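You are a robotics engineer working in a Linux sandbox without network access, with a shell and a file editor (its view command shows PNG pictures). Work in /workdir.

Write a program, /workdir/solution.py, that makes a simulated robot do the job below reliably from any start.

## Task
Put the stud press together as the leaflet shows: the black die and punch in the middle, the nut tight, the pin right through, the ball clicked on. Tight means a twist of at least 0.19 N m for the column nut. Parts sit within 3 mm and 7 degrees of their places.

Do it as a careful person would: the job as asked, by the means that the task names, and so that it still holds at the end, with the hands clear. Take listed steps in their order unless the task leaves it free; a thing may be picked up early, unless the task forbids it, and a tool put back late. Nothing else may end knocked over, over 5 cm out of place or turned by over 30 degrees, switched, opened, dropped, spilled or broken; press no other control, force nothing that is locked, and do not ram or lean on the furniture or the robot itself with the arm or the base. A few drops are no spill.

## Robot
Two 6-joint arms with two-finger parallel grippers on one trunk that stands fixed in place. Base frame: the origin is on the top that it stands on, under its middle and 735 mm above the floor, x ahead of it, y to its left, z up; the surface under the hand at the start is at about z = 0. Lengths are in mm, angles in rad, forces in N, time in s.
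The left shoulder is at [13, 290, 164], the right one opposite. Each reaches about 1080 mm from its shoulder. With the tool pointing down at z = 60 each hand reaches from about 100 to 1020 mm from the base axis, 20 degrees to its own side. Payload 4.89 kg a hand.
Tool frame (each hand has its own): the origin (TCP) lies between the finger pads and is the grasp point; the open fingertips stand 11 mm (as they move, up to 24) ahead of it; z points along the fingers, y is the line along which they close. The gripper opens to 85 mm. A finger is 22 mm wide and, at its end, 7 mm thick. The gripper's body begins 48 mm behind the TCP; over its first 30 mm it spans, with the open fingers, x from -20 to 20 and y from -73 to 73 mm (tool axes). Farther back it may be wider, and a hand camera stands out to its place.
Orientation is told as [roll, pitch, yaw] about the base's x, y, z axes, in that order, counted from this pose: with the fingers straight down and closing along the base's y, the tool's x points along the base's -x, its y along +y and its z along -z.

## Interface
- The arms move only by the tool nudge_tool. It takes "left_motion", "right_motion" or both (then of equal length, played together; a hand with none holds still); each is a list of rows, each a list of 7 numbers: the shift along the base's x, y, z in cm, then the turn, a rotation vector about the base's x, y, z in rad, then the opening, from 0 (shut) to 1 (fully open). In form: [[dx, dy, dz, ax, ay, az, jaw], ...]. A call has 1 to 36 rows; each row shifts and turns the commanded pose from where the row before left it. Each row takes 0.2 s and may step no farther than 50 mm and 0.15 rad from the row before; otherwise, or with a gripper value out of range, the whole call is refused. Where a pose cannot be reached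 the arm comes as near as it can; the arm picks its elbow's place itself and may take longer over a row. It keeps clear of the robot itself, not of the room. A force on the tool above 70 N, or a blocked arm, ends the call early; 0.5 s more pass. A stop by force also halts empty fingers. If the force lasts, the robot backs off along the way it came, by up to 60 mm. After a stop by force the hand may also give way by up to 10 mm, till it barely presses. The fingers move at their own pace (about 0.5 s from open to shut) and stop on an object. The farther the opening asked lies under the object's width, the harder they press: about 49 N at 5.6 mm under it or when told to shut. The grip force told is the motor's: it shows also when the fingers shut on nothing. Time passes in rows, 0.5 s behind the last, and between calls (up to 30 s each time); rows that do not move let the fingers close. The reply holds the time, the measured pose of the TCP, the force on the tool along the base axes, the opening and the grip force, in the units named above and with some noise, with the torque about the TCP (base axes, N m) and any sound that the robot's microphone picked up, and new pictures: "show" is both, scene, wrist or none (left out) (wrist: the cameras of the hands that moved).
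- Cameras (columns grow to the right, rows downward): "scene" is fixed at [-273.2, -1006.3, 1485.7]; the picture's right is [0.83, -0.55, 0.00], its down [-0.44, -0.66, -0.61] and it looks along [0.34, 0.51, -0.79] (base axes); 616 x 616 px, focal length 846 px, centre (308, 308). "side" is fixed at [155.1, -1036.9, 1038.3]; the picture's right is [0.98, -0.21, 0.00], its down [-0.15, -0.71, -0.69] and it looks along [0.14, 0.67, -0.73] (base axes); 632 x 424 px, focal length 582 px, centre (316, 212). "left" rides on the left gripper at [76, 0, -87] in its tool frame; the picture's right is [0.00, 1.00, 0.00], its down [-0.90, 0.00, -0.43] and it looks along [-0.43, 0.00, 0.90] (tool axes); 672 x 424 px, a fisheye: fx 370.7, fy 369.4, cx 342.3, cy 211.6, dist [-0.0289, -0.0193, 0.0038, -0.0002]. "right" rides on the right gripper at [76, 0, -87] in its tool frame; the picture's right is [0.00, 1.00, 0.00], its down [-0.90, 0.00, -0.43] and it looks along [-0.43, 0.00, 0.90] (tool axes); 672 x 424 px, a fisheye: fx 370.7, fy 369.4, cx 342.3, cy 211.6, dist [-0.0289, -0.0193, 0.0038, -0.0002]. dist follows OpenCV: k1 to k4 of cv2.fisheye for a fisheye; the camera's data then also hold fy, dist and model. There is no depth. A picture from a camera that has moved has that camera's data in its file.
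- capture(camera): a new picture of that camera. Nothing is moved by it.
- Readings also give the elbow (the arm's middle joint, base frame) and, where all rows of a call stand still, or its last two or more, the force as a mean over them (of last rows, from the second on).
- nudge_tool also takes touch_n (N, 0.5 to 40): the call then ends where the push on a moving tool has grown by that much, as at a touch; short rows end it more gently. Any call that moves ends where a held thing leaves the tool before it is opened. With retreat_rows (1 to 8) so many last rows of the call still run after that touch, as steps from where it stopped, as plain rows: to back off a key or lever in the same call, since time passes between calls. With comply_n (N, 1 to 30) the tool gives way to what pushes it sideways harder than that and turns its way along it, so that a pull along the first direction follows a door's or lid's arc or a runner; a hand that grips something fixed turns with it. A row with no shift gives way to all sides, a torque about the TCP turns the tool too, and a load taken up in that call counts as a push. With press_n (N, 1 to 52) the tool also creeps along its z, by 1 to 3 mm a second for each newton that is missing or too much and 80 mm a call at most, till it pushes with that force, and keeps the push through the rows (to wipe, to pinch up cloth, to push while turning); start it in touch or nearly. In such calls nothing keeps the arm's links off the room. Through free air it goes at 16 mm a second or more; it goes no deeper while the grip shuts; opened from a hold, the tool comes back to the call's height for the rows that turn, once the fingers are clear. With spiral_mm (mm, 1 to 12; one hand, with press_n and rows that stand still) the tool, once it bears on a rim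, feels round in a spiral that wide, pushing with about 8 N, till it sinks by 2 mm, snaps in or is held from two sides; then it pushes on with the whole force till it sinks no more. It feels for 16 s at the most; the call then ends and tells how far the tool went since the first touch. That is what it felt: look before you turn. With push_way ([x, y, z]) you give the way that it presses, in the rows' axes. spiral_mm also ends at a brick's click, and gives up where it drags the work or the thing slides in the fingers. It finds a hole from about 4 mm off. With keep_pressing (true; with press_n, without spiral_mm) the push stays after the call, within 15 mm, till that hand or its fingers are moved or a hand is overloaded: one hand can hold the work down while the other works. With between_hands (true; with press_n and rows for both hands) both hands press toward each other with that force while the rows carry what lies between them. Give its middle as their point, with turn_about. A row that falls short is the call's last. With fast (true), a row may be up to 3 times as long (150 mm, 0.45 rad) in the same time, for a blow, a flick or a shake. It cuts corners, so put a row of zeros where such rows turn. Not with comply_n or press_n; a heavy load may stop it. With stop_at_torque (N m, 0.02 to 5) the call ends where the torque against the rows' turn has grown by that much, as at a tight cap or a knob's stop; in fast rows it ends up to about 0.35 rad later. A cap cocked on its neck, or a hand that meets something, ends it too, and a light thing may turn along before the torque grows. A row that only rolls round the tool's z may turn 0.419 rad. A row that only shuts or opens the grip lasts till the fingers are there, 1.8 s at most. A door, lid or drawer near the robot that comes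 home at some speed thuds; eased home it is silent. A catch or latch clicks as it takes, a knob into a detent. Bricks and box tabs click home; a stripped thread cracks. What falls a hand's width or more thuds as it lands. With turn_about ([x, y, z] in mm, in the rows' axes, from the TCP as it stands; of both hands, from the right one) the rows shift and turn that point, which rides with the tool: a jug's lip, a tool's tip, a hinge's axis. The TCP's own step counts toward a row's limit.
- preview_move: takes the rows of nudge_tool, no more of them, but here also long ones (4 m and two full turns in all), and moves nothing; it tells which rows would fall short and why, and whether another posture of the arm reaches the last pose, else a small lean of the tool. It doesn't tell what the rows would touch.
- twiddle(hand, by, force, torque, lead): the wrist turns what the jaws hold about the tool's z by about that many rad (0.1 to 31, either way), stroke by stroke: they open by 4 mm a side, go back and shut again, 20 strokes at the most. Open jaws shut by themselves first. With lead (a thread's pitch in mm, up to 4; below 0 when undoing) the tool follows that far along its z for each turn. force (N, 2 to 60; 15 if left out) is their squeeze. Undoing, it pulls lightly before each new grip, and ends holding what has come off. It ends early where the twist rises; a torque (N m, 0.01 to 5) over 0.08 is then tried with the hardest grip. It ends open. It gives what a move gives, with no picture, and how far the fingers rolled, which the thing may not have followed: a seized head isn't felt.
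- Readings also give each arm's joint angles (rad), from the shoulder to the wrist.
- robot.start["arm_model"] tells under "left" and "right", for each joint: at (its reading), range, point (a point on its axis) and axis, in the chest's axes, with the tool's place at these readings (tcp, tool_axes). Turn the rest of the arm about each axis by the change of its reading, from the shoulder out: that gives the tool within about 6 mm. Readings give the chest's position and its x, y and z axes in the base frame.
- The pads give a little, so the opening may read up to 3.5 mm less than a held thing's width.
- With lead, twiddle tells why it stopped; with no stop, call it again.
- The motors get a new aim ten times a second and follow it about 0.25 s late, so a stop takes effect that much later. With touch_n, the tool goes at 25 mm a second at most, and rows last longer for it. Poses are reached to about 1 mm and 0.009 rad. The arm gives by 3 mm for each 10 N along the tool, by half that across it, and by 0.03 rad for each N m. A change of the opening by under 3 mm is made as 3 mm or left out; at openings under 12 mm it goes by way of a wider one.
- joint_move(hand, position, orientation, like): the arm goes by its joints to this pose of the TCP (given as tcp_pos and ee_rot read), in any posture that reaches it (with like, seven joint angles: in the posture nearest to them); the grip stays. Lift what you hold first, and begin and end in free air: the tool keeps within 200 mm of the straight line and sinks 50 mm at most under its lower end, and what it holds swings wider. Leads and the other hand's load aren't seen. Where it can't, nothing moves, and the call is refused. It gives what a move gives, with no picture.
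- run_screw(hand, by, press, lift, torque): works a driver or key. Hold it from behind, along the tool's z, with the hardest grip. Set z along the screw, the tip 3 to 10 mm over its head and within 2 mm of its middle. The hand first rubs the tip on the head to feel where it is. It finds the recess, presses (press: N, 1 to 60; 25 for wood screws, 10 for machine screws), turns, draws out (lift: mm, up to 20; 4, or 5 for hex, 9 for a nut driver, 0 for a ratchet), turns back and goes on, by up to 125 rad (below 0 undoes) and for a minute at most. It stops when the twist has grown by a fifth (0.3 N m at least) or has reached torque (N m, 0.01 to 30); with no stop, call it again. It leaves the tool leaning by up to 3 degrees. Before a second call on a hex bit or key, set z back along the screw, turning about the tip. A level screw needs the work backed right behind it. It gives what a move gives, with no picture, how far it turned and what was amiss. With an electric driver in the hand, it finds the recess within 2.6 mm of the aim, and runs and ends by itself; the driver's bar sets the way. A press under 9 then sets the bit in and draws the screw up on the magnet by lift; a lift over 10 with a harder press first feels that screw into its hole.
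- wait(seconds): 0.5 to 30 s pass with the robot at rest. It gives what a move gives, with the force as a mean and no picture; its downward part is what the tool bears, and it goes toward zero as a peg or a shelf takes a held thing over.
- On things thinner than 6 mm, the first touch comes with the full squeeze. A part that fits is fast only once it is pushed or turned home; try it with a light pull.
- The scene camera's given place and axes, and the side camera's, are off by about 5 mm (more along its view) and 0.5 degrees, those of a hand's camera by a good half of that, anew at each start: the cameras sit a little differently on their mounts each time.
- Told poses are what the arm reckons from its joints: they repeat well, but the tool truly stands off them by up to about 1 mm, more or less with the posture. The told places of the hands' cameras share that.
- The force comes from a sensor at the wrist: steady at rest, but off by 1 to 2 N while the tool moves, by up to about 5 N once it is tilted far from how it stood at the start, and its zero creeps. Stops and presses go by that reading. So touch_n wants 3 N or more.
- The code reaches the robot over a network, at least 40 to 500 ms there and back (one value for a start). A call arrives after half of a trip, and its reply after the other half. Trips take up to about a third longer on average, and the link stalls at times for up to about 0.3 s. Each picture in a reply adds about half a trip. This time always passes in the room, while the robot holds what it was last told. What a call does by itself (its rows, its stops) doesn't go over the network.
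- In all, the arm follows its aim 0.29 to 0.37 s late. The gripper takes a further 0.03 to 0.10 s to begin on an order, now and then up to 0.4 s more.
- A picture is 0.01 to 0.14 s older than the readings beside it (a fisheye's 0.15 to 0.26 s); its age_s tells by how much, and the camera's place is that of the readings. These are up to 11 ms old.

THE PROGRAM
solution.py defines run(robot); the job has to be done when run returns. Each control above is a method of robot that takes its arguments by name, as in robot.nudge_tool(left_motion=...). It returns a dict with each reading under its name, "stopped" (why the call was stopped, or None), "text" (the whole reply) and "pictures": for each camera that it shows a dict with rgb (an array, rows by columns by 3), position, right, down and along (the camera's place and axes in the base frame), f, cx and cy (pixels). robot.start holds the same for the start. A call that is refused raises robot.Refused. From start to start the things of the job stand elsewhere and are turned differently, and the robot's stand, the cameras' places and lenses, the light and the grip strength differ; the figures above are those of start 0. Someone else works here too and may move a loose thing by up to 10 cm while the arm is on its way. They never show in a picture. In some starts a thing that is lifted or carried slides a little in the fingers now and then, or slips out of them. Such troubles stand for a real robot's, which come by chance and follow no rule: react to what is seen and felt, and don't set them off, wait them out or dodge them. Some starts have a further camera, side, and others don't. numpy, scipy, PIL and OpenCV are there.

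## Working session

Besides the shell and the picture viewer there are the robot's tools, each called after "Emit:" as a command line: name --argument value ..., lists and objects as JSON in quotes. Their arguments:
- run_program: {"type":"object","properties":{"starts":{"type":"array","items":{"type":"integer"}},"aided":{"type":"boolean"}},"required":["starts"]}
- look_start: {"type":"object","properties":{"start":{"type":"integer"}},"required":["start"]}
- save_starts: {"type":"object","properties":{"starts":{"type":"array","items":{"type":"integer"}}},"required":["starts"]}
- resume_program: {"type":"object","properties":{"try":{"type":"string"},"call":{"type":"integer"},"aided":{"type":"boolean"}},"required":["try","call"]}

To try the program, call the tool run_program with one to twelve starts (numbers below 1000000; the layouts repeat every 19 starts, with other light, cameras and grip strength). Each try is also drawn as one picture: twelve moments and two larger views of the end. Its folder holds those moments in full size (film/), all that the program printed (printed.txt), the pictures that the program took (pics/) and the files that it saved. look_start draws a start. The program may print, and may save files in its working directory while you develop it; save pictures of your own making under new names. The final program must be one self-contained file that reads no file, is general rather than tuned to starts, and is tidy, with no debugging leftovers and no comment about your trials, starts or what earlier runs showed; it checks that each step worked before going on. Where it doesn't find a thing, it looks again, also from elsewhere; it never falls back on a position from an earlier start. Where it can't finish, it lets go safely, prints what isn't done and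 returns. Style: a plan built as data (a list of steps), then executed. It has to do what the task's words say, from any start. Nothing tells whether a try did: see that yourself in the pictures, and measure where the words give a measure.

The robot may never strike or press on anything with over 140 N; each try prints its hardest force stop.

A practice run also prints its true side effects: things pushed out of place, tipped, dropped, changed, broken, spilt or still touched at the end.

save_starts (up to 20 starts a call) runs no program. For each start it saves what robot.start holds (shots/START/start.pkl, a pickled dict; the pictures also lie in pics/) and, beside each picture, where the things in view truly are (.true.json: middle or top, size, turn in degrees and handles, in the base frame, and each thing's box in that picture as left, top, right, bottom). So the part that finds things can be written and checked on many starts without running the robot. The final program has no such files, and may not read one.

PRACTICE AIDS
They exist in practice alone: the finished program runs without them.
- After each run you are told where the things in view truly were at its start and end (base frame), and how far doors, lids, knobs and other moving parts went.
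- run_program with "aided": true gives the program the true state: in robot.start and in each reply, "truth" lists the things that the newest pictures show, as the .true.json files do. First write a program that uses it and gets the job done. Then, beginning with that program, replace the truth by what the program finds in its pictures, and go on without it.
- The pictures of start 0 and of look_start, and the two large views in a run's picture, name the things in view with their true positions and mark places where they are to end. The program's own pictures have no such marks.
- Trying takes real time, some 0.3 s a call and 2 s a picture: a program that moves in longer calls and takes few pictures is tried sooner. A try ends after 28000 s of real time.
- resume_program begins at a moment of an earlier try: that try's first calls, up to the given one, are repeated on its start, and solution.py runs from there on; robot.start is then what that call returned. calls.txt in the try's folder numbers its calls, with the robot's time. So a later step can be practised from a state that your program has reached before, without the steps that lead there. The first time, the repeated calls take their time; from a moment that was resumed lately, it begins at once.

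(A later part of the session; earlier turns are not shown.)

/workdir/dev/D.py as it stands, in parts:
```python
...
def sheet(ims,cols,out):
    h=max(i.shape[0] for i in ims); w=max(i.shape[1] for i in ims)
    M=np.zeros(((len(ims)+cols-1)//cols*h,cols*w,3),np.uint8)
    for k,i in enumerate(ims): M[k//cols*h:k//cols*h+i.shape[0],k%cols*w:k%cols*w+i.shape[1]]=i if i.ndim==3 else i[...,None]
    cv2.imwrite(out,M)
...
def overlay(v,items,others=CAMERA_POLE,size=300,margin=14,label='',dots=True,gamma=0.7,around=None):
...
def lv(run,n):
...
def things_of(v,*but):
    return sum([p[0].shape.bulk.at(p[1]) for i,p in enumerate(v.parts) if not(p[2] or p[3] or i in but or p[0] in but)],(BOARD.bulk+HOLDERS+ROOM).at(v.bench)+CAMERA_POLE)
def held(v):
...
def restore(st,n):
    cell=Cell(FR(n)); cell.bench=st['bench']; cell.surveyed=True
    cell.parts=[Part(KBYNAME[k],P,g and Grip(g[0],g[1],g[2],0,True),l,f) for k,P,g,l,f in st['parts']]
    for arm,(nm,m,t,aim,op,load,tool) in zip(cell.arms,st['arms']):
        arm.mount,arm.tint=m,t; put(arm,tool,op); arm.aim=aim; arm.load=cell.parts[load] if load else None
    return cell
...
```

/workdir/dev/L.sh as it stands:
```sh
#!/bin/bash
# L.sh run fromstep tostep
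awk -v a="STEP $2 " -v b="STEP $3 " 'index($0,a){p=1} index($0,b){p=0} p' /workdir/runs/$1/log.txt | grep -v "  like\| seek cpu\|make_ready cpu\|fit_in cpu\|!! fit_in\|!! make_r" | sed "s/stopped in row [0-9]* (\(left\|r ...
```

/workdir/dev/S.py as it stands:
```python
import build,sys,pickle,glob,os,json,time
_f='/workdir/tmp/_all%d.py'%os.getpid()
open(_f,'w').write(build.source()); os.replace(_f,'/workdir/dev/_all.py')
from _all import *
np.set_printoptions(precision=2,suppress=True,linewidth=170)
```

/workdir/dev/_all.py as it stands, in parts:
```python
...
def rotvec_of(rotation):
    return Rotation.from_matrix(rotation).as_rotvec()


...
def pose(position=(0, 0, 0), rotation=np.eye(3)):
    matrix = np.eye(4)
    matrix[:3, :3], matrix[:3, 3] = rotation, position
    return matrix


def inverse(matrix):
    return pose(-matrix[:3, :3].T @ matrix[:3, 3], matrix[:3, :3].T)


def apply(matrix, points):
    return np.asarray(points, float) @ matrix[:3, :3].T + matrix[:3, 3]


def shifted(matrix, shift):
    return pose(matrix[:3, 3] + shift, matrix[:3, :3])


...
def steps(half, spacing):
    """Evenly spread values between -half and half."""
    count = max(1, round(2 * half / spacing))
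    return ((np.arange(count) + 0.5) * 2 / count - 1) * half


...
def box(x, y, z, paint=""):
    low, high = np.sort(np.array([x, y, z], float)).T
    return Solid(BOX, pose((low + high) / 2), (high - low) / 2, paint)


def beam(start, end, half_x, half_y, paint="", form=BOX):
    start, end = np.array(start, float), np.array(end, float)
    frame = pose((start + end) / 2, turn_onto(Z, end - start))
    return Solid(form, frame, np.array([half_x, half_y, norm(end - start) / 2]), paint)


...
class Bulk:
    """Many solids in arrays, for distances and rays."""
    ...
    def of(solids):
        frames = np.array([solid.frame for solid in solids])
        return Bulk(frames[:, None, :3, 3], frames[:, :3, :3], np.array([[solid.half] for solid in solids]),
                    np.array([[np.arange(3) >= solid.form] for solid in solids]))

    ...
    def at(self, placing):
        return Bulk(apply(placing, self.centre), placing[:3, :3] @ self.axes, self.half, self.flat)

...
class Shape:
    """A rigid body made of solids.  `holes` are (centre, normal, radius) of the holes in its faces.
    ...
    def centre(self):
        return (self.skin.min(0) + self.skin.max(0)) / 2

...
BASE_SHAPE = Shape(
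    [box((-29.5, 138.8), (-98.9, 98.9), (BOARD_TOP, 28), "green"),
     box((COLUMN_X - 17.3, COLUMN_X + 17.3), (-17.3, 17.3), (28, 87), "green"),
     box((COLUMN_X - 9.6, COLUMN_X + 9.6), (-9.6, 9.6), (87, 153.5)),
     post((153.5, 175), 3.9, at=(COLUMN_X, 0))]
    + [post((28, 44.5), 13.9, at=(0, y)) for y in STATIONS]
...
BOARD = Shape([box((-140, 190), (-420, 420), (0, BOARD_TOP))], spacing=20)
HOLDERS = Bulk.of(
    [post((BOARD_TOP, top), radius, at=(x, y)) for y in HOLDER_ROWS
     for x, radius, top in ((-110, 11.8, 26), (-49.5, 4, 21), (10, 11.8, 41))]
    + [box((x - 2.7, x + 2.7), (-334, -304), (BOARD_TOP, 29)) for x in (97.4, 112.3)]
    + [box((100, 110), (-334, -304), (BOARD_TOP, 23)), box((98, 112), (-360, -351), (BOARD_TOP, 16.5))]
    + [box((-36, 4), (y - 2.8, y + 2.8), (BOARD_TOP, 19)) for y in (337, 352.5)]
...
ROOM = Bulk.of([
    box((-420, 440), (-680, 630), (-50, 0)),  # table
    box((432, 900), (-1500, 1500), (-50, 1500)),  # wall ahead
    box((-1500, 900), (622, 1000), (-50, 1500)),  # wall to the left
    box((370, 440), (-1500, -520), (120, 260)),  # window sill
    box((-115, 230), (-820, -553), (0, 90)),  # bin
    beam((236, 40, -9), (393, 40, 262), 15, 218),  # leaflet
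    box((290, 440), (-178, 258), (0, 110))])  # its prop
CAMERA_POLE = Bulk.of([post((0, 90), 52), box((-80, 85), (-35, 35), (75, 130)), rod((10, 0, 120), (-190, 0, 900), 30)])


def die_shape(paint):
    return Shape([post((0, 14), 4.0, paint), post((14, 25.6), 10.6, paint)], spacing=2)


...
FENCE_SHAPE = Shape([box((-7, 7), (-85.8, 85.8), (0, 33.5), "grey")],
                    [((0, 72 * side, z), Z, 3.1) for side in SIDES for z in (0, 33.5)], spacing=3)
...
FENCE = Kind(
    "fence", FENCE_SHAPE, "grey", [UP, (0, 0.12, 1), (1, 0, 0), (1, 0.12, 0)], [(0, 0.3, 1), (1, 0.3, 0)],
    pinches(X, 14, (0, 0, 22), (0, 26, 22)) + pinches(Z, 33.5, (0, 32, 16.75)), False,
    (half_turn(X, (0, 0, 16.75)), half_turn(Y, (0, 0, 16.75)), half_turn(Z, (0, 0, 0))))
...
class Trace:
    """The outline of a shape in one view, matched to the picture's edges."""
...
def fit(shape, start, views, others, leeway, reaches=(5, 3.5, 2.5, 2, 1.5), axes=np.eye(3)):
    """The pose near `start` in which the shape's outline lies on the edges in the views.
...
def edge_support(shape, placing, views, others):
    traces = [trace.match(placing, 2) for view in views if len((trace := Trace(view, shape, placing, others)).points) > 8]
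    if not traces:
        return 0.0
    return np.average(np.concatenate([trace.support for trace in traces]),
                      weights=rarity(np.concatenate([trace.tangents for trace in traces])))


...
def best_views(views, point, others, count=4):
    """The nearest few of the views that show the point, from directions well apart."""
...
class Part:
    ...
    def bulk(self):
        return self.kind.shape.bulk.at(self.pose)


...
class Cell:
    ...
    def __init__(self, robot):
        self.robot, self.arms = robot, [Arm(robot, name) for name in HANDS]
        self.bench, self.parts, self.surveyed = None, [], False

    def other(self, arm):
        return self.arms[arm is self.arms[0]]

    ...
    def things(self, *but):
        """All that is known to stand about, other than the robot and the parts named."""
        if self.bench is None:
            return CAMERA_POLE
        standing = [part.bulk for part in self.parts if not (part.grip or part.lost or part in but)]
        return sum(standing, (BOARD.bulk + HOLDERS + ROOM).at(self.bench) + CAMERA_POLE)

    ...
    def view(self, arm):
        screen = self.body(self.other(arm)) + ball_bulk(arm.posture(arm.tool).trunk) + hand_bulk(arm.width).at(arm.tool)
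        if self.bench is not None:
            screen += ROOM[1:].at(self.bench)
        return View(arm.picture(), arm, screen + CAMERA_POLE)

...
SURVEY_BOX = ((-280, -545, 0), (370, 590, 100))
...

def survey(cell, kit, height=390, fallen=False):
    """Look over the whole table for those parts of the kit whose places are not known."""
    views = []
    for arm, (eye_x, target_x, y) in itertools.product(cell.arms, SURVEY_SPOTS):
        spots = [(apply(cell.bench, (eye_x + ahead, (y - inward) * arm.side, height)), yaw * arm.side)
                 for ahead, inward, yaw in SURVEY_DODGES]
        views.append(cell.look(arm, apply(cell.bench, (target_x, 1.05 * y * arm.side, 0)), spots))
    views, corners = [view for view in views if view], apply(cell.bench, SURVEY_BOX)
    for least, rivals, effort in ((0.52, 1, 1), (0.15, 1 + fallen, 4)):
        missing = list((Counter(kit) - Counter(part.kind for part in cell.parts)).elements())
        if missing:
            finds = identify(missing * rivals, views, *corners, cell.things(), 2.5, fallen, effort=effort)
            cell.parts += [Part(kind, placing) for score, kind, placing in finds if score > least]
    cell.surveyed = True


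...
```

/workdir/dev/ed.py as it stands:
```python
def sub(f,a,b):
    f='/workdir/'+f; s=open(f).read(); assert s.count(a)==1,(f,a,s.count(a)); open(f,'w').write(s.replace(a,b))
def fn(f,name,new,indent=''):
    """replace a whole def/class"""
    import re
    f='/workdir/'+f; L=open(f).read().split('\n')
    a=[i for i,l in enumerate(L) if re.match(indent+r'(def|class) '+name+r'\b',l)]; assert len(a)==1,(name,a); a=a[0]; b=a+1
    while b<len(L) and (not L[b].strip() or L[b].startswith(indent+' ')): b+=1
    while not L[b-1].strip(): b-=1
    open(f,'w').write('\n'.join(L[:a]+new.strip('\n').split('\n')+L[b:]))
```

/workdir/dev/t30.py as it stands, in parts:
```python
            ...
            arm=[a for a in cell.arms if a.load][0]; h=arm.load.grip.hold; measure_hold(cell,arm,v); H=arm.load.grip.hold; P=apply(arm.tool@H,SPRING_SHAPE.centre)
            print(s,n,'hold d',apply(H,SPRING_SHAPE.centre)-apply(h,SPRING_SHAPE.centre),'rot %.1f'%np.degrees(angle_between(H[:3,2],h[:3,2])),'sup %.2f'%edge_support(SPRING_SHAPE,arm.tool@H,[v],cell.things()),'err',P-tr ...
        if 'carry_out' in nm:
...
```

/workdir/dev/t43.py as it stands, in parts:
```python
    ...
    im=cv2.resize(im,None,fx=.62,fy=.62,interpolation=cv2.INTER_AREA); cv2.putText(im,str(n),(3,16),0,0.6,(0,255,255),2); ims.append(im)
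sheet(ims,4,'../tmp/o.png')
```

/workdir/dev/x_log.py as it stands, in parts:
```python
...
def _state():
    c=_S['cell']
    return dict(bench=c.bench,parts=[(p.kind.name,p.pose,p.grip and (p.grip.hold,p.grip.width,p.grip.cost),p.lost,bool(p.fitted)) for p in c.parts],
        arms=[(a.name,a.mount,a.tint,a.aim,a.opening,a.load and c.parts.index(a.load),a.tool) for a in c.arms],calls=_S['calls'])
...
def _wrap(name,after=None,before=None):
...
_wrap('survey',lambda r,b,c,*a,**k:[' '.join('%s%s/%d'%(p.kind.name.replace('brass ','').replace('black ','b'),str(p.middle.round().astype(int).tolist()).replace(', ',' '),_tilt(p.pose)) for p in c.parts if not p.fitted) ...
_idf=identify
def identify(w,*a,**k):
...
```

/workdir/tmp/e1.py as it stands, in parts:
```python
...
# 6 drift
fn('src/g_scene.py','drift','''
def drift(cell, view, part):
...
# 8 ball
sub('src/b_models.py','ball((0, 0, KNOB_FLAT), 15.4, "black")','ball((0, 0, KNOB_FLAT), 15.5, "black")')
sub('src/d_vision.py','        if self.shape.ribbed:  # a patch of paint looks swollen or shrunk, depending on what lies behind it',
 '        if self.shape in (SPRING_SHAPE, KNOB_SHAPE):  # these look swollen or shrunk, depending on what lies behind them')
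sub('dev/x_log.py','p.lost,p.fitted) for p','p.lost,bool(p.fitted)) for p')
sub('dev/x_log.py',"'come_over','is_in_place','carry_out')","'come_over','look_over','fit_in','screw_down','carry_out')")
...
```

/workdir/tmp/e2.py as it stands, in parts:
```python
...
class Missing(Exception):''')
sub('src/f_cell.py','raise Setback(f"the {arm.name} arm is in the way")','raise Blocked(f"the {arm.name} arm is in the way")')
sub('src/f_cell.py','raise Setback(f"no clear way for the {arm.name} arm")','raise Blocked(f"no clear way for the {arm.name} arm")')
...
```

View /workdir/tmp/o.png

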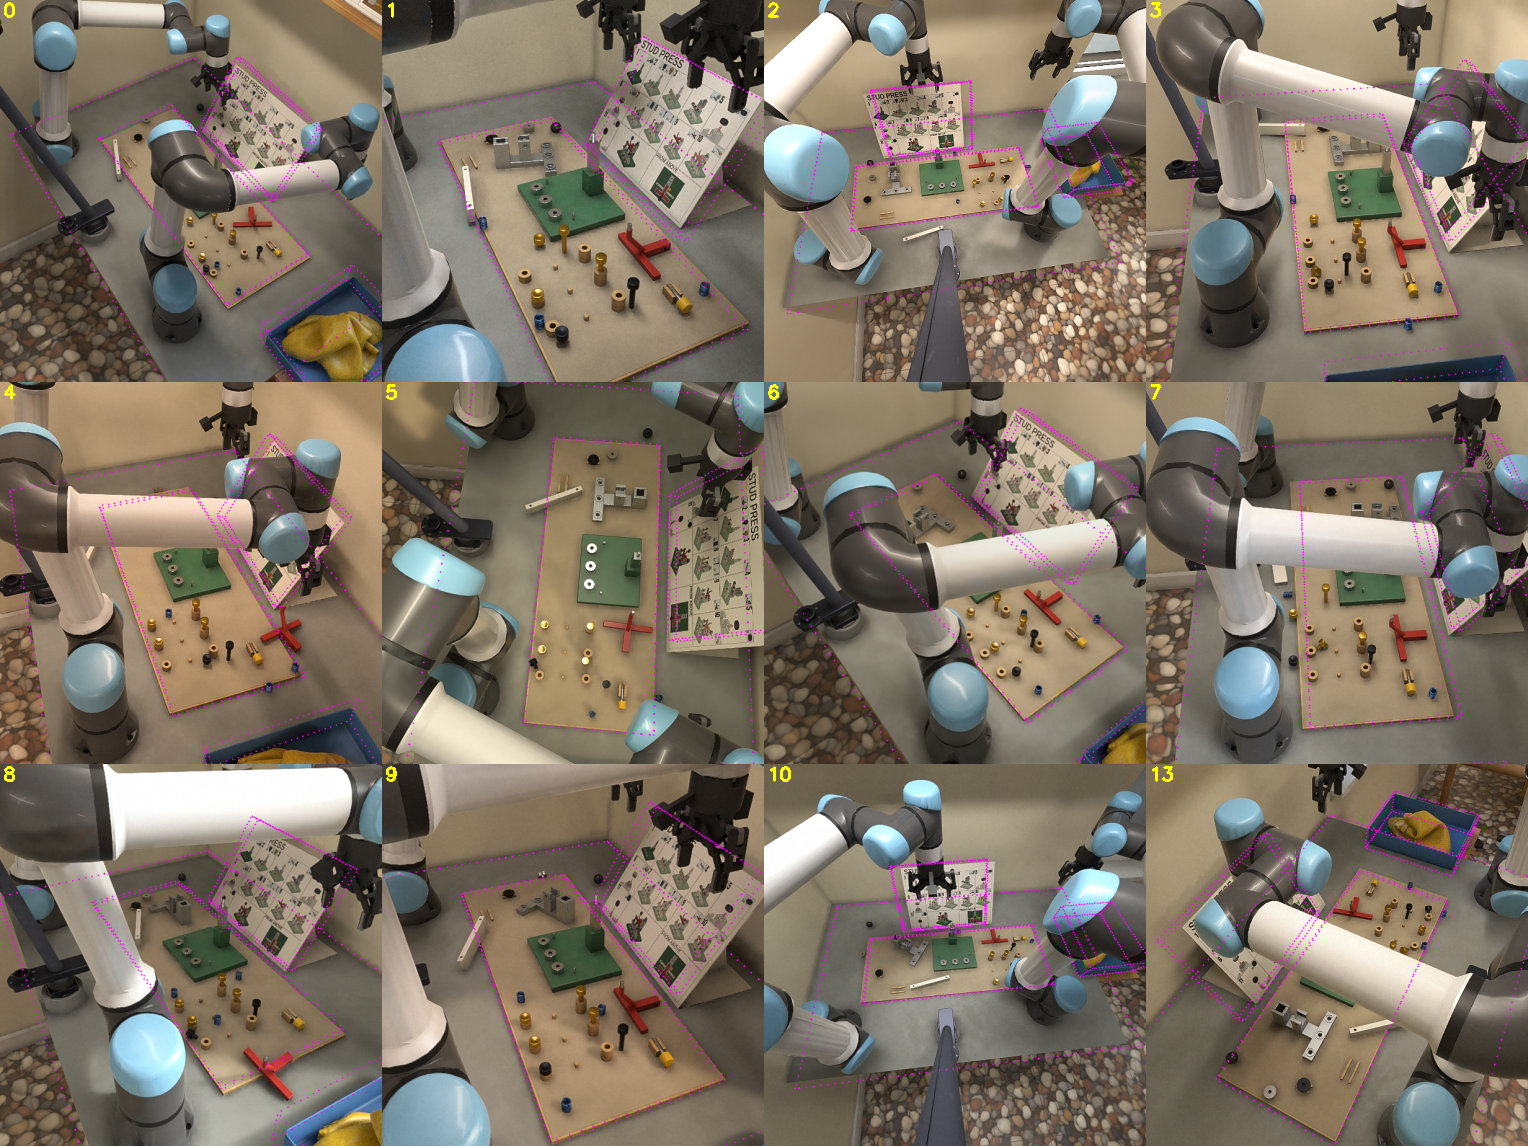

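```bash
cd /workdir/dev && cat > t44.py <<'EOF'
from D import *
LEAF=Shape([beam((223, 0, 0), (376, 0, 265), 0.5, 212)],spacing=12)
runs=sys.argv[1:]
ims=[]
for run in runs:
    fs=sorted(glob.glob(f'../runs/{run}/v*_get_bearings*.pkl')+glob.glob(f'../runs/{run}/v0[0-2]*_survey*.pkl'))
    vs=[lv(run,int(os.path.basename(f)[1:4])) for f in fs]; last=vs[-1]; b=last.bench
    for v in vs:
        v.camera=v.told@[a[1] for a in last.state['arms'] if a[0]==v.arm.name][0]
        v.screen=v.screen[[i for i in range(len(v.screen.half)) if v.screen.half[i,0].max()<150 or not v.screen.flat[i,0,0]]]
    others=BASE_SHAPE.bulk.at(b); t=time.time()
    n=[len(Trace(v,LEAF,b,others).points) for v in vs]
    ch=[vs[i] for i in np.argsort(n)[::-1][:6]]
    res=[]
    for y in range(-60,121,12):
        P=fit(LEAF,shifted(b,Y*y),ch,others,(8,8,1,0.002,0.01,0.03),(10,7,5,3,2)); res.append((edge_support(LEAF,P,ch,others),P))
    s,P=max(res,key=lambda r:r[0]); Q=inverse(b)@P
    print(run,'sup %.2f'%s,'centre',apply(Q,LEAF.centre),'rot',np.degrees(rotvec_of(Q[:3,:3])),'others',np.round([r[0] for r in res],2),'%.0fs'%(time.time()-t),flush=True)
    if len(ims)<8:
      for v in ch[:2]: ims.append(overlay(v,[(LEAF,P)],others,size=380,margin=10,label=run+v.name))
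sheet(ims,4,'../tmp/o.png')
EOF
python3 t44.py 020_start3 020_start2 020_start10 017_start5 020_start4 020_start7 020_start12 020_start15 020_start17 020_start18 017_start1 017_start8 017_start9 017_start14 016_start0 016_start6
```

```text
020_start3 sup 0.81 centre [299.26 -24.1  136.89] rot [0.12 0.22 1.22] others [0.43 0.67 0.63 0.81 0.55 0.45 0.46 0.46 0.48 0.39 0.42 0.44 0.39 0.39 0.46 0.37] 2s
020_start2 sup 0.67 centre [296.67  70.27 136.01] rot [0.18 0.81 1.82] others [0.35 0.34 0.36 0.55 0.54 0.41 0.44 0.44 0.45 0.53 0.5  0.67 0.58 0.41 0.45 0.48] 2s
020_start10 sup 0.78 centre [295.54  -7.74 135.59] rot [0.14 0.74 1.27] others [0.43 0.4  0.44 0.63 0.78 0.78 0.53 0.43 0.46 0.46 0.38 0.47 0.45 0.41 0.4  0.45] 2s
017_start5 sup 0.83 centre [298.    -2.41 136.21] rot [0.23 0.7  0.32] others [0.47 0.49 0.48 0.65 0.83 0.83 0.63 0.44 0.47 0.54 0.45 0.43 0.52 0.52 0.44 0.5 ] 2s
020_start4 sup 0.63 centre [309.75   4.52 134.82] rot [ 0.18  1.33 -1.33] others [0.37 0.37 0.38 0.3  0.45 0.63 0.62 0.53 0.33 0.32 0.4  0.3  0.32 0.39 0.32 0.28] 2s
020_start7 sup 0.81 centre [309.83   1.98 136.1 ] rot [ 0.09  0.55 -0.78] others [0.45 0.46 0.46 0.46 0.6  0.81 0.81 0.58 0.46 0.42 0.41 0.45 0.54 0.48 0.36 0.37] 2s
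020_start12 sup 0.85 centre [304.3    1.05 135.85] rot [0.14 0.52 1.29] others [0.47 0.47 0.46 0.56 0.59 0.85 0.63 0.62 0.47 0.49 0.49 0.42 0.49 0.46 0.42 0.37] 2s
020_start15 sup 0.80 centre [299.92  16.31 137.27] rot [-0.1   0.04  0.42] others [0.39 0.45 0.47 0.44 0.46 0.59 0.79 0.8  0.65 0.47 0.44 0.48 0.45 0.52 0.54 0.49] 2s
020_start17 sup 0.77 centre [297.7   21.41 136.9 ] rot [ 0.14  0.49 -0.19] others [0.58 0.43 0.47 0.48 0.48 0.62 0.64 0.77 0.65 0.51 0.51 0.51 0.47 0.43 0.52 0.51] 2s
020_start18 sup 0.74 centre [306.64  -3.45 136.8 ] rot [0.08 0.4  0.21] others [0.42 0.42 0.43 0.62 0.74 0.74 0.57 0.43 0.43 0.42 0.45 0.4  0.47 0.48 0.36 0.41] 2s
017_start1 sup 0.75 centre [308.32  45.74 136.32] rot [-0.27  0.18  0.22] others [0.5  0.5  0.38 0.36 0.4  0.4  0.37 0.51 0.75 0.75 0.58 0.39 0.41 0.47 0.38 0.34] 2s
017_start8 sup 0.86 centre [299.73  41.47 135.92] rot [ 0.04  0.78 -0.92] others [0.51 0.49 0.49 0.41 0.44 0.44 0.43 0.58 0.86 0.86 0.63 0.49 0.45 0.53 0.45 0.53] 2s
017_start9 sup 0.72 centre [294.41 -27.42 132.95] rot [ 0.49 -0.26 -0.27] others [0.39 0.51 0.72 0.68 0.58 0.37 0.38 0.48 0.4  0.37 0.49 0.44 0.31 0.36 0.43 0.34] 2s
017_start14 sup 0.60 centre [297.22 -70.57 132.08] rot [-0.23 -0.02 -0.91] others [0.6  0.38 0.43 0.42 0.36 0.4  0.46 0.32 0.36 0.43 0.3  0.33 0.51 0.5  0.23 0.25] 2s
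016_start0 sup 0.77 centre [299.43  44.57 136.17] rot [0.14 0.82 2.13] others [0.54 0.56 0.53 0.43 0.45 0.45 0.4  0.54 0.77 0.77 0.63 0.45 0.48 0.51 0.45 0.42] 2s
016_start6 sup 0.74 centre [302.62  50.92 135.63] rot [ 0.    0.98 -0.41] others [0.3  0.46 0.44 0.33 0.37 0.35 0.38 0.36 0.51 0.74 0.74 0.52 0.41 0.47 0.47 0.38] 2s
```

View /workdir/tmp/o.png

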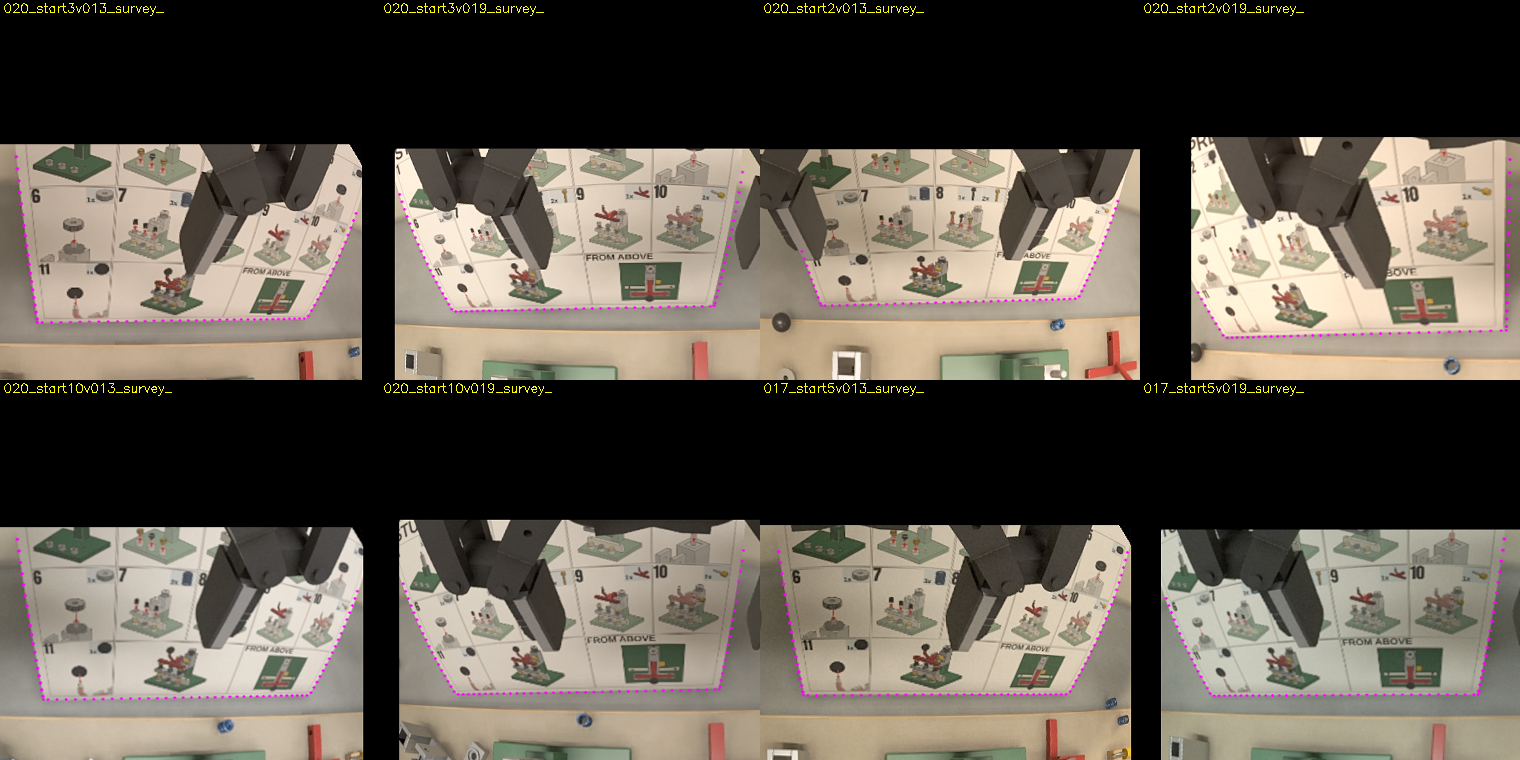

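```bash
cd /workdir && cat > tmp/e3.py <<'EOF'
import sys; sys.path.insert(0,'/workdir/dev')
from ed import *
sub('src/b_models.py','''    box((-115, 230), (-820, -553), (0, 90)),  # bin
    beam((236, 40, -9), (393, 40, 262), 15, 218),  # leaflet
    box((290, 440), (-178, 258), (0, 110))])  # its prop
''','''    box((-115, 230), (-820, -553), (0, 90))])  # bin
LEAFLET_FACE = Shape([beam((223, 0, 3), (376, 0, 269), 0.5, 212)], spacing=12)
LEAFLET_PLAY = 100.0  # how far to either side it may stand
''')
sub('src/b_models.py','''def die_shape(paint):''','''def leaflet_bulk(play):
    """The leaflet and its prop, wider by `play` on each side."""
    return Bulk.of([beam((233, 0, -5), (389, 0, 265), 15, 217 + play), box((290, 440), (-217 - play, 217 + play), (0, 110))])


def die_shape(paint):''')
sub('src/f_cell.py','''        self.bench, self.parts, self.surveyed = None, [], False
''','''        self.bench, self.parts, self.surveyed = None, [], False
        self.leaflet = leaflet_bulk(LEAFLET_PLAY)  # in the bench frame
''')
sub('src/f_cell.py','(BOARD.bulk + HOLDERS + ROOM).at(self.bench)','(BOARD.bulk + HOLDERS + ROOM + self.leaflet).at(self.bench)')
sub('src/f_cell.py','''            screen += ROOM[1:].at(self.bench)
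''','''            screen += (ROOM[1:] + self.leaflet if self.surveyed else ROOM[1:]).at(self.bench)
''')
sub('src/g_scene.py','''def survey(cell, kit''','''def find_leaflet(cell, views):
    """Narrow the room kept for the leaflet down to where it clearly stands, and screen it off in the views."""
    base, finds = cell.parts[0].bulk, []
    best = sorted(views, key=lambda view: -len(Trace(view, LEAFLET_FACE, cell.bench, base).points))[:6]
    for aside in steps(LEAFLET_PLAY, 12):
        placing = fit(LEAFLET_FACE, cell.bench @ pose(Y * aside), best, base, (8, 8, 0.5, 0.002, 0.005, 0.03), (10, 7, 5, 3, 2))
        finds.append((edge_support(LEAFLET_FACE, placing, best, base), inverse(cell.bench) @ placing))
    support, placing = max(finds, key=lambda find: find[0])
    cell.leaflet = leaflet_bulk(max(abs(other[1, 3] - placing[1, 3]) for merit, other in finds if merit > support - 0.06)).at(placing)
    for view in views:
        view.screen += cell.leaflet.at(cell.bench)


def survey(cell, kit''')
sub('src/g_scene.py','''apply(cell.bench, SURVEY_BOX)
''','''apply(cell.bench, SURVEY_BOX)
    if not cell.surveyed:
        find_leaflet(cell, views)
''')
sub('dev/x_log.py','return dict(bench=c.bench,','return dict(leaflet=list(vars(c.leaflet).values()),bench=c.bench,')
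sub('dev/x_log.py',"_idf=identify","_wrap('find_leaflet',lambda r,b,c,v:(c.leaflet.centre[0,0],c.leaflet.half[0,0,1]-217))\n_idf=identify")
sub('dev/D.py',"cell.surveyed=True\n","cell.surveyed=True; cell.leaflet=Bulk(*st['leaflet']) if 'leaflet' in st else leaflet_bulk(0).at(pose(Y*40))\n")
sub('dev/D.py',"(BOARD.bulk+HOLDERS+ROOM).at(v.bench)+CAMERA_POLE)","(BOARD.bulk+HOLDERS+ROOM+(Bulk(*v.state['leaflet']) if 'leaflet' in v.state else ROOM[:0])).at(v.bench)+CAMERA_POLE)")
EOF
python3 tmp/e3.py; cd dev; cat > t45.py <<'EOF'
from D import *
import _all
for run in sys.argv[1:]:
    fs=sorted(glob.glob(f'../runs/{run}/v0[0-2]*_survey*.pkl'))
    vs=[lv(run,int(os.path.basename(f)[1:4])) for f in fs]; cell=restore(vs[-1].state,int(run.split('start')[1]))
    for v in vs: v.screen=v.screen[[i for i in range(len(v.screen.half)) if abs(v.screen.half[i,0,1]-218)>.1]]
    S=[]; es=edge_support
    def e(sh,P,*a): r=es(sh,P,*a); S.append((round(r,2),round((inverse(cell.bench)@P)[1,3]))); return r
    _all.edge_support=e; find_leaflet(cell,vs); _all.edge_support=es
    S.sort(reverse=True); print(run,len(vs),cell.leaflet.centre[0,0],cell.leaflet.half[0,0,1]-217,S[0],[s for s in S if abs(s[1]-S[0][1])>8][:2])
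EOF
python3 t45.py 020_start{3,2,10,4,7,12,15,17,18} 017_start{1,5,8,9,14} 016_start{0,6} | sed 's/np.float64//g'; cat t36.py; python3 t36.py | tail -22
```

```text
020_start3 12 [310.61 -23.97 130.78] 0.0 ((0.8), -30) [((0.65), -41), ((0.58), -14)]
020_start2 12 [307.35  73.69 129.78] 0.0 ((0.68), 65) [((0.57), 76), ((0.48), -30)]
020_start10 12 [306.11  -8.18 130.89] 0.7397460520786296 ((0.73), -17) [((0.53), -2), ((0.49), -105)]
020_start4 12 [318.23   5.26 129.2 ] 0.10562394805774034 ((0.67), 14) [((0.51), 26), ((0.47), -79)]
020_start7 12 [321.03   2.3  130.45] 0.01284466930027861 ((0.82), 7) [((0.62), 20), ((0.6), -6)]
020_start12 12 [315.15   1.22 129.53] 0.0 ((0.83), -5) [((0.63), 9), ((0.62), 6)]
020_start15 12 [311.3   16.39 131.01] 0.010851157541850398 ((0.79), 14) [((0.63), 24), ((0.6), 1)]
020_start17 12 [308.34  25.67 131.22] 0.0 ((0.78), 27) [((0.69), 39), ((0.69), 36)]
020_start18 12 [318.09  -3.36 130.79] 0.09425082658160022 ((0.69), -5) [((0.6), 8), ((0.58), -15)]
017_start1 12 [319.24  46.01 130.09] 0.013919727325770737 ((0.75), 43) [((0.58), 54), ((0.52), -54)]
017_start5 12 [308.99  -2.41 130.11] 0.0 ((0.82), -4) [((0.65), 9), ((0.65), -15)]
017_start8 12 [310.15  41.68 130.49] 0.008733138910258731 ((0.78), 47) [((0.63), 58), ((0.54), -45)]
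017_start9 12 [305.02 -25.86 129.56] 0.0 ((0.63), -27) [((0.53), -14), ((0.53), -39)]
017_start14 12 [303.67 -79.7  130.6 ] 11.22568585353639 ((0.6), -80) [((0.57), -91), ((0.5), 97)]
016_start0 12 [310.23  45.31 130.8 ] 0.0016735871940340985 ((0.76), 33) [((0.62), 45), ((0.53), -58)]
016_start6 12 [312.07  50.94 130.23] 0.001400767213567633 ((0.71), 51) [((0.54), 63), ((0.47), -42)]
"""kinematic test of get_bearings + survey routes on all layouts"""
from D import *
import _all
for n in (map(int,sys.argv[1:]) if sys.argv[1:] else range(19)):
    T=json.load(open(glob.glob(f'../shots/{n}/pics/*scene.true.json')[0])); T=T if isinstance(T,list) else T['things']
    w=[t for t in T if t['name']=='thick washer']
    if not w: print(n,'no washer'); continue
    b=pose(np.array([*(w[0].get('centre') or w[0]['middle'])[:2],0.])+[15,-345,0]); cell=Cell(FR(n)); m=mock(cell); got=[]
    class V: pass
    cell.view=lambda arm:None; cell.past_loads=lambda v:True
    t=time.time(); arm=cell.arms[0]
    for eye_y,target_y in ((0, 0), (150, 30)):
        got.append(cell.look(arm, np.array([400.0, target_y * arm.side, 0]), [(np.array([x, eye_y * arm.side, 400.0]), 0) for x in (260, 320)]))
    cell.parts,cell.bench=[Part(BASE,b,fitted=True)],b; target=apply(b,(45,0,40))
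    for arm in cell.arms:
        for distance, pitch, swing in ((380, 0.15, 0), (250, 0.55, -1.3), (240, 0.7, 0), (250, 0.55, 1.3)):
            sight = turn(Z * swing * arm.side) @ [math.sin(pitch), 0, -math.cos(pitch)]
            got.append(cell.look(arm, target, [(target - (distance + more) * sight, swing * arm.side) for more in (0, 40, 80)]))
    for arm, (eye_x, target_x, y) in itertools.product(cell.arms, SURVEY_SPOTS):
        spots = [(apply(cell.bench, (eye_x + ahead, (y - inward) * arm.side, 390)), yaw * arm.side) for ahead, inward, yaw in SURVEY_DODGES]
        got.append(cell.look(arm, apply(cell.bench, (target_x, 1.05 * y * arm.side, 0)), spots))
    print(n,b[:2,3],''.join('+' if g else '-' for g in got),m.rows,'%.0fs'%(time.time()-t))
0 [345. -60.] ++++++++++++++++++++++ 228 1s
1 [345.  40.] ++++++++++++++++++++++ 227 1s
2 [295. -10.] ++++++++++++++++++++++ 231 1s
3 [345. -60.] ++++++++++++++++++++++ 228 1s
4 [345. -10.] ++++++++++++++++++++++ 229 1s
5 [345. -60.] ++++++++++++++++++++++ 229 1s
6 [345. -60.] ++++++++++++++++++++++ 225 1s
7 [295. -10.] ++++++++++++++++++++++ 228 1s
8 [345. -10.] ++++++++++++++++++++++ 229 1s
9 [345.  40.] ++++++++++++++++++++++ 229 1s
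10 [295. -60.] ++++++++++++++++++++++ 229 1s
11 [345. -10.] ++++++++++++++++++++++ 230 1s
12 [345. -10.] ++++++++++++++++++++++ 229 1s
13 [345.  90.] ++++++++++++++++++++++ 228 1s
14 [345. -10.] ++++++++++++++++++++++ 230 1s
15 [295.  40.] ++++++++++++++++++++++ 231 1s
16 [345. -10.] ++++++++++++++++++++++ 232 1s
17 [345. -10.] ++++++++++++++++++++++ 229 1s
18 [345. -10.] ++++++++++++++++++++++ 227 1s
```

```bash
cd /workdir/dev && python3 t44.py 017_start14 017_start9 | cut -c1-100
```

```text
017_start14 sup 0.60 centre [297.22 -70.57 132.08] rot [-0.23 -0.02 -0.91] others [0.6  0.38 0.43 0.
017_start9 sup 0.72 centre [294.41 -27.42 132.95] rot [ 0.49 -0.26 -0.27] others [0.39 0.51 0.72 0.6
```

View /workdir/tmp/o.png

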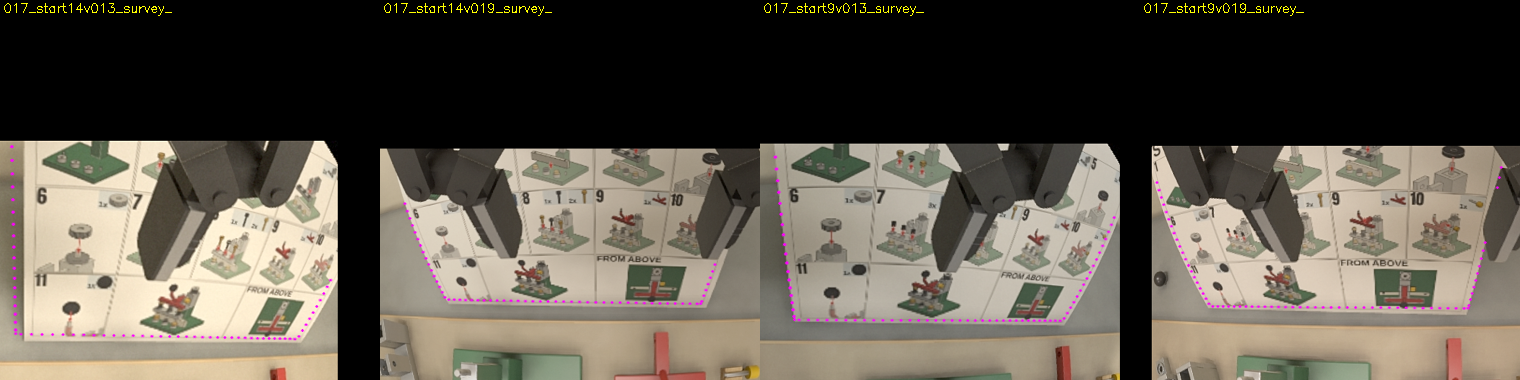

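```bash
cd /workdir && python3 - <<'EOF'
import sys; sys.path.insert(0,'/workdir/dev')
from ed import *
sub('src/b_models.py','beam((233, 0, -5), (389, 0, 265), 15, 217 + play)','beam((231, 0, -4), (387, 0, 266), 18, 217 + play)')
sub('src/b_models.py','LEAFLET_PLAY = 100.0','LEAFLET_PLAY = 110.0')
EOF
sh dev/L.sh 020_start4 15 16 150 | head -24; sh dev/L.sh 020_start10 15 16 150 | head -36
```

```text
  849 #259 == STEP 15 ball rss 295
  856 #261 examine ball [v109, v110] [590.0 289.4 15.9] moved 2.12 tilt 0 [0.9]
  871 #264 examine_ball 5 [0.0 0.0 -1.0]
  871 #264 pick left lean 1 w 30.80 cost 0.18 mid [-0.0 0.0 14.9] rel 0
  880 #268 reach_in corr [-0.6 0.3 -0.3] miss [0.2 -0.4 -0.7] 
  884 #270 pick_up width 31.40 F [-1.2 0.5 -0.7]
  884 #271 hold v115 d [-0.0 0.5 0.0] rot -0.00 sup 0.95
  923 #283 inspect_ball True [-42.0 72.0 -56.0]
  944 #289 reach_in corr [1.0 0.5 1.0] miss [0.7 0.2 0.4] 
  951 #293 hand_over right width 30.70 [448.0 -200.8 165.0] 83
  951 #294 hold v120 d [1.2 -0.4 0.9] rot 0.00 sup 0.76
  982 #302 inspect_ball True [69.0 71.0 11.0]
  996 #307 put_down [434.1 180.4 92.4]
  996 #307 !! hand_over the ball cannot be fitted as it is held
 1008 #310 examine ball [v123, v124] [429.5 182.5 26.9] moved 4.87 tilt 90 [0.86]
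 1014 #311 examine_ball 3 [-0.9 -0.2 -0.3]
 1014 #311 pick left lean 44 w 30.80 cost 0.27 mid [-0.0 0.0 17.9] rel 30
 1023 #315 reach_in corr [-0.8 0.4 0.1] miss [-0.2 0.2 0.1] 
 1027 #317 pick_up width 31.70 F [1.7 -1.4 -1.0]
 1027 #318 hold v127 d [-0.5 1.0 -0.3] rot 0.00 sup 0.90
 1040 #322 inspect_ball True [55.0 -9.0 83.0]
 1047 #323 hold v129 d [-0.4 -0.7 -0.1] rot 0.00 sup 0.91
 1047 #323 line_up drift [-2.0 1.3 -0.4 2.7] short 1.30 lean 34 yaw -1.07
 1052 #327     touch off [-0.2 -0.2 11.6] F [-1.7 0.2 1.8] w 31.70 chg
 1032 #270 == STEP 15 ball rss 295
 1040 #272 examine ball [v112, v113] [563.0 359.4 16.2] moved 1.16 tilt 0 [0.95]
 1055 #275 examine_ball 5 [0.0 0.0 -1.0]
 1055 #275 pick left lean 1 w 30.80 cost 0.18 mid [-0.0 0.0 14.9] rel 0
 1067 #279 reach_in corr [-1.4 0.0 0.2] miss [0.4 -0.1 -0.6] 
 1072 #281 pick_up width 30.80 F [-1.4 1.6 -1.4]
 1072 #282 hold v118 d [0.2 1.4 -0.2] rot -0.00 sup 0.97
 1098 #290 inspect_ball True [6.0 -97.0 23.0]
 1118 #295 reach_in corr [0.8 1.8 2.5] miss [-0.2 0.0 -0.1] 
 1126 #299 hand_over right width 30.40 [344.1 152.6 173.7] 37
 1126 #300 hold v122 d [-0.7 1.3 -0.5] rot 0.00 sup 0.74
 1147 #305 inspect_ball False [2.0 -67.0 -75.0]
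 1163 #310 reach_in corr [1.2 3.1 -0.7] miss [0.4 -0.3 -0.2] 
 1171 #314 hand_over left width 30.80 [438.4 -147.3 252.6] 64
 1171 #315 hold v125 d [-0.2 0.0 -0.5] rot 0.00 sup 0.89
 1193 #322 inspect_ball True [-60.0 -16.0 78.0]
 1198 #324     heard thud
 1198 #324     STOP the held thing left the tool; the commanded pose is now the measured one  _m
 1201 #324 !! line_up the ball has left the fingers
 1226 #329 examine ball [v131, v132] [392.2 57.3 27.0] moved 0.67 tilt 0 [0.81]
 1226 #329 examine ball [v131, v132] [392.2 57.3 27.0] moved 247.09 tilt 0 [0.81]
 1242 #332 examine_ball 5 [0.1 -0.1 -1.0]
 1242 #332 pick right lean 7 w 30.80 cost 0.18 mid [-0.0 0.0 14.9] rel 0
 1257 #337 reach_in corr [2.1 -2.1 -0.0] miss [0.7 0.2 -0.4] 
 1262 #339 pick_up width 32.00 F [-0.3 -0.1 -0.3]
 1262 #340 hold v137 d [-0.3 -1.2 -0.1] rot -0.00 sup 0.90
 1294 #350 inspect_ball True [53.0 57.0 63.0]
 1305 #352 hold v141 d [-0.1 -0.3 0.0] rot -0.00 sup 0.92
 1305 #352 line_up drift [0.1 -0.7 -0.1 7.9] short 1.30 lean 51 yaw 0.90
 1310 #354     touch off [-0.2 -0.2 -0.6] F [2.6 0.6 1.0] w 32.00 chg
 1314 #356 is_seated ball True [v142] like 0.88 off [0.0 0.2 0.6] drift [-0.1 0.1 -0.0 1.0]
 1324 #360     touch off [13.0 0.5 30.8] F [-0.7 0.1 1.6] w 0.00 chg
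 1324 #361     heard snap
 1328 #361     press off [12.5 1.1 28.3] F [-8.3 -1.3 40.7] w 0.00  snap
 1334 #363 is_seated brass die False [v144] like 0.03 off [0.1 -0.1 -0.3] drift [1.0 -1.3 -0.1 2.9]
 1344 #365 is_seated brass die True [v145, v146] like 0.83 off [0.5 -0.2 -1.6] drift [0.7 -2.0 0.3 -0.0]
```

```bash
cd /workdir && sh dev/L.sh 020_start7 9 10 150; sh dev/L.sh 020_start15 3 4 150
```

```text
  790 #192 == STEP 9 spring rss 295
  800 #194 examine spring [v076, v077] [469.1 22.6 23.3] moved 3.90 tilt 0 [0.83]
  800 #194 pick left lean 0 w 16 cost 0.18 mid [0.0 -0.0 19.1] rel 0
  810 #198 reach_in corr [-0.4 0.4 -0.0] miss [0.3 0.1 -0.2] 
  816 #200 pick_up width 16.90 F [-0.3 0.9 -0.9]
  820 #201 hold v079 d [-1.6 -0.2 3.5] rot -0.06 sup 0.86
  820 #201 line_up drift [-0.4 -0.0 0.2 1.1] short 0.00 lean 0 yaw -1.04
  827 #205     touch off [-0.1 -0.4 0.5] F [-0.1 0.6 1.4] w 16.90 chg
  832 #207 is_seated spring False [v080] like 0.33 off [0.6 0.3 1.1] drift [-0.0 -0.5 0.2 1.1]
  846 #210 is_seated spring False [v081, v082] like 0.08 off [0.8 2.1 0.0] drift [1.4 -1.6 -0.1 1.1]
  855 #212 examine spring [v083, v084] [297.5 -66.7 113.2] moved 6.86 tilt 53 [0.72]
  855 #212 pick right lean 23 w 16 cost 0.27 mid [-1.6 -0.0 21.6] rel 30
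  868 #216 reach_in corr [1.9 -1.5 -0.1] miss [-0.4 -0.1 0.1] 
  873 #218 pick_up width 16.10 F [-0.7 0.4 -1.0]
  877 #219 hold v086 d [0.8 -1.1 0.5] rot -0.17 sup 0.99
  877 #219 line_up drift [1.7 -2.1 0.4 -8.8] short 0.00 lean 30 yaw 1.04
  881 #221     touch off [0.1 0.5 4.5] F [0.2 0.7 1.6] w 16.10 chg
  892 #222     spiral off [0.7 -1.7 1.5] F [0.1 -0.3 2.2] w 15.60 sank
  895 #224 is_seated spring True [v087] like 0.78 off [0.9 0.1 0.3] drift [-0.1 0.3 0.3 2.1]
  230 #65 == STEP 3 fence rss 297
  238 #67 is_seated brass die True [v038] like 0.90 off [-0.2 0.1 0.1] drift [-0.5 -1.5 0.4 8.9]
  238 #67 is_seated black die True [v038] like 0.94 off [0.0 -0.5 -0.3] drift [-0.5 -1.5 0.4 8.9]
  238 #67 is_seated brass die True [v038] like 0.86 off [0.3 -0.5 -0.4] drift [-0.5 -1.5 0.4 8.9]
  289 #71 examine fence [] [488.9 174.2 27.7] moved 0.00 tilt 9 [0.3] cpu53.4
  349 #83 survey ball[472 430 25]/0 nut[388 424 19]/2 spring[156 -107 24]/3 lever[399 -170 57]/1 spring[441 -299 21]/1 punch[306 -129 43]/1 head[363 2
  421 #87 examine fence [] [488.5 -218.2 30.0] moved 0.00 tilt 12 [0.25] cpu41.6
  454 #89 examine fence [v059, v060] [115.0 99.3 24.2] moved 20.79 tilt 5 [0.45]
  454 #89 pick left lean 5 w 14 cost 0.42 mid [26.0 0.0 17.1] rel 0
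  469 #93 reach_in corr [-0.3 0.6 -0.3] miss [0.1 -0.3 -0.2] 
  474 #95 pick_up width 13.90 F [0.4 -0.2 -1.0]
  478 #96 hold v062 d [0.0 -0.8 -0.2] rot 0.26 sup 0.64
  478 #96 line_up drift [-0.4 -1.5 0.1 9.8] short 0.00 lean 0 yaw -1.57
  485 #100     touch off [-0.7 0.2 15.4] F [0.2 1.0 -1.0] w 13.90 chg
  490 #101     spiral off [0.1 0.2 4.9] F [0.0 0.5 0.2] w 13.90 sank
  494 #103 is_seated fence False [v063] like 0.37 off [0.5 0.7 1.5] drift [0.3 0.1 0.1 0.3]
  502 #105 is_seated fence False [v064, v065] like 0.16 off [1.5 -0.4 0.5] drift [0.5 -0.9 0.1 0.8]
  510 #107 examine fence [v066, v067] [328.2 57.3 55.8] moved 20.30 tilt 7 [0.88]
  510 #107 pick left lean 7 w 14 cost 0.57 mid [-26.0 0.0 24.1] rel 0
  526 #111 reach_in corr [0.5 1.6 -0.3] miss [-0.6 -0.3 0.5] 
  531 #113 pick_up width 13.90 F [0.3 0.5 -1.0]
  533 #114 hold v069 d [-0.6 -0.5 0.2] rot 0.44 sup 0.83
  533 #114 line_up drift [0.3 0.4 -0.0 -1.9] short 0.00 lean 0 yaw -1.57
  541 #118     touch off [-0.1 0.2 1.0] F [1.3 -0.6 0.4] w 13.90 chg
  545 #120 is_seated fence True [v070] like 0.93 off [0.2 0.6 0.8] drift [0.1 -0.4 0.1 1.0]
```

```bash
cd /workdir/dev && cat > t46.py <<'EOF'
from D import *
run='020_start15'
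v=lv(run,61); P=[p for p in v.parts if p[0] is FENCE][0][1]
print([t for t in lv(run,59).truth if 'fence' in t['name']]); print(P,apply(P,FENCE_SHAPE.centre))
ims=[]
for n in (59,60,61):
    w=lv(run,n); ims.append(overlay(w,[(FENCE_SHAPE,P)],things_of(w,FENCE),size=480,margin=40))
sv=[lv(run,n) for n in range(11,23)]
for w in best_views(sv,apply(P,FENCE_SHAPE.centre),CAMERA_POLE[:0],3): ims.append(overlay(w,[(FENCE_SHAPE,P)],things_of(w,FENCE),size=480,margin=40))
sheet(ims,3,'../tmp/o.png')
EOF
python3 t46.py
```

```text
[{'name': 'edge fence', 'centre': [103.0, 111.0, 23.0], 'size': [172.0, 14.0, 34.0], 'yaw': -41.0, 'tilt': 5, 'foot_top_z': [0.0, 47.0]}]
[[ -0.64   0.76  -0.09 116.51]
 [ -0.76  -0.64   0.01  99.22]
 [ -0.05   0.07   1.     7.54]
 [  0.     0.     0.     1.  ]] [115.03  99.32  24.23]
```

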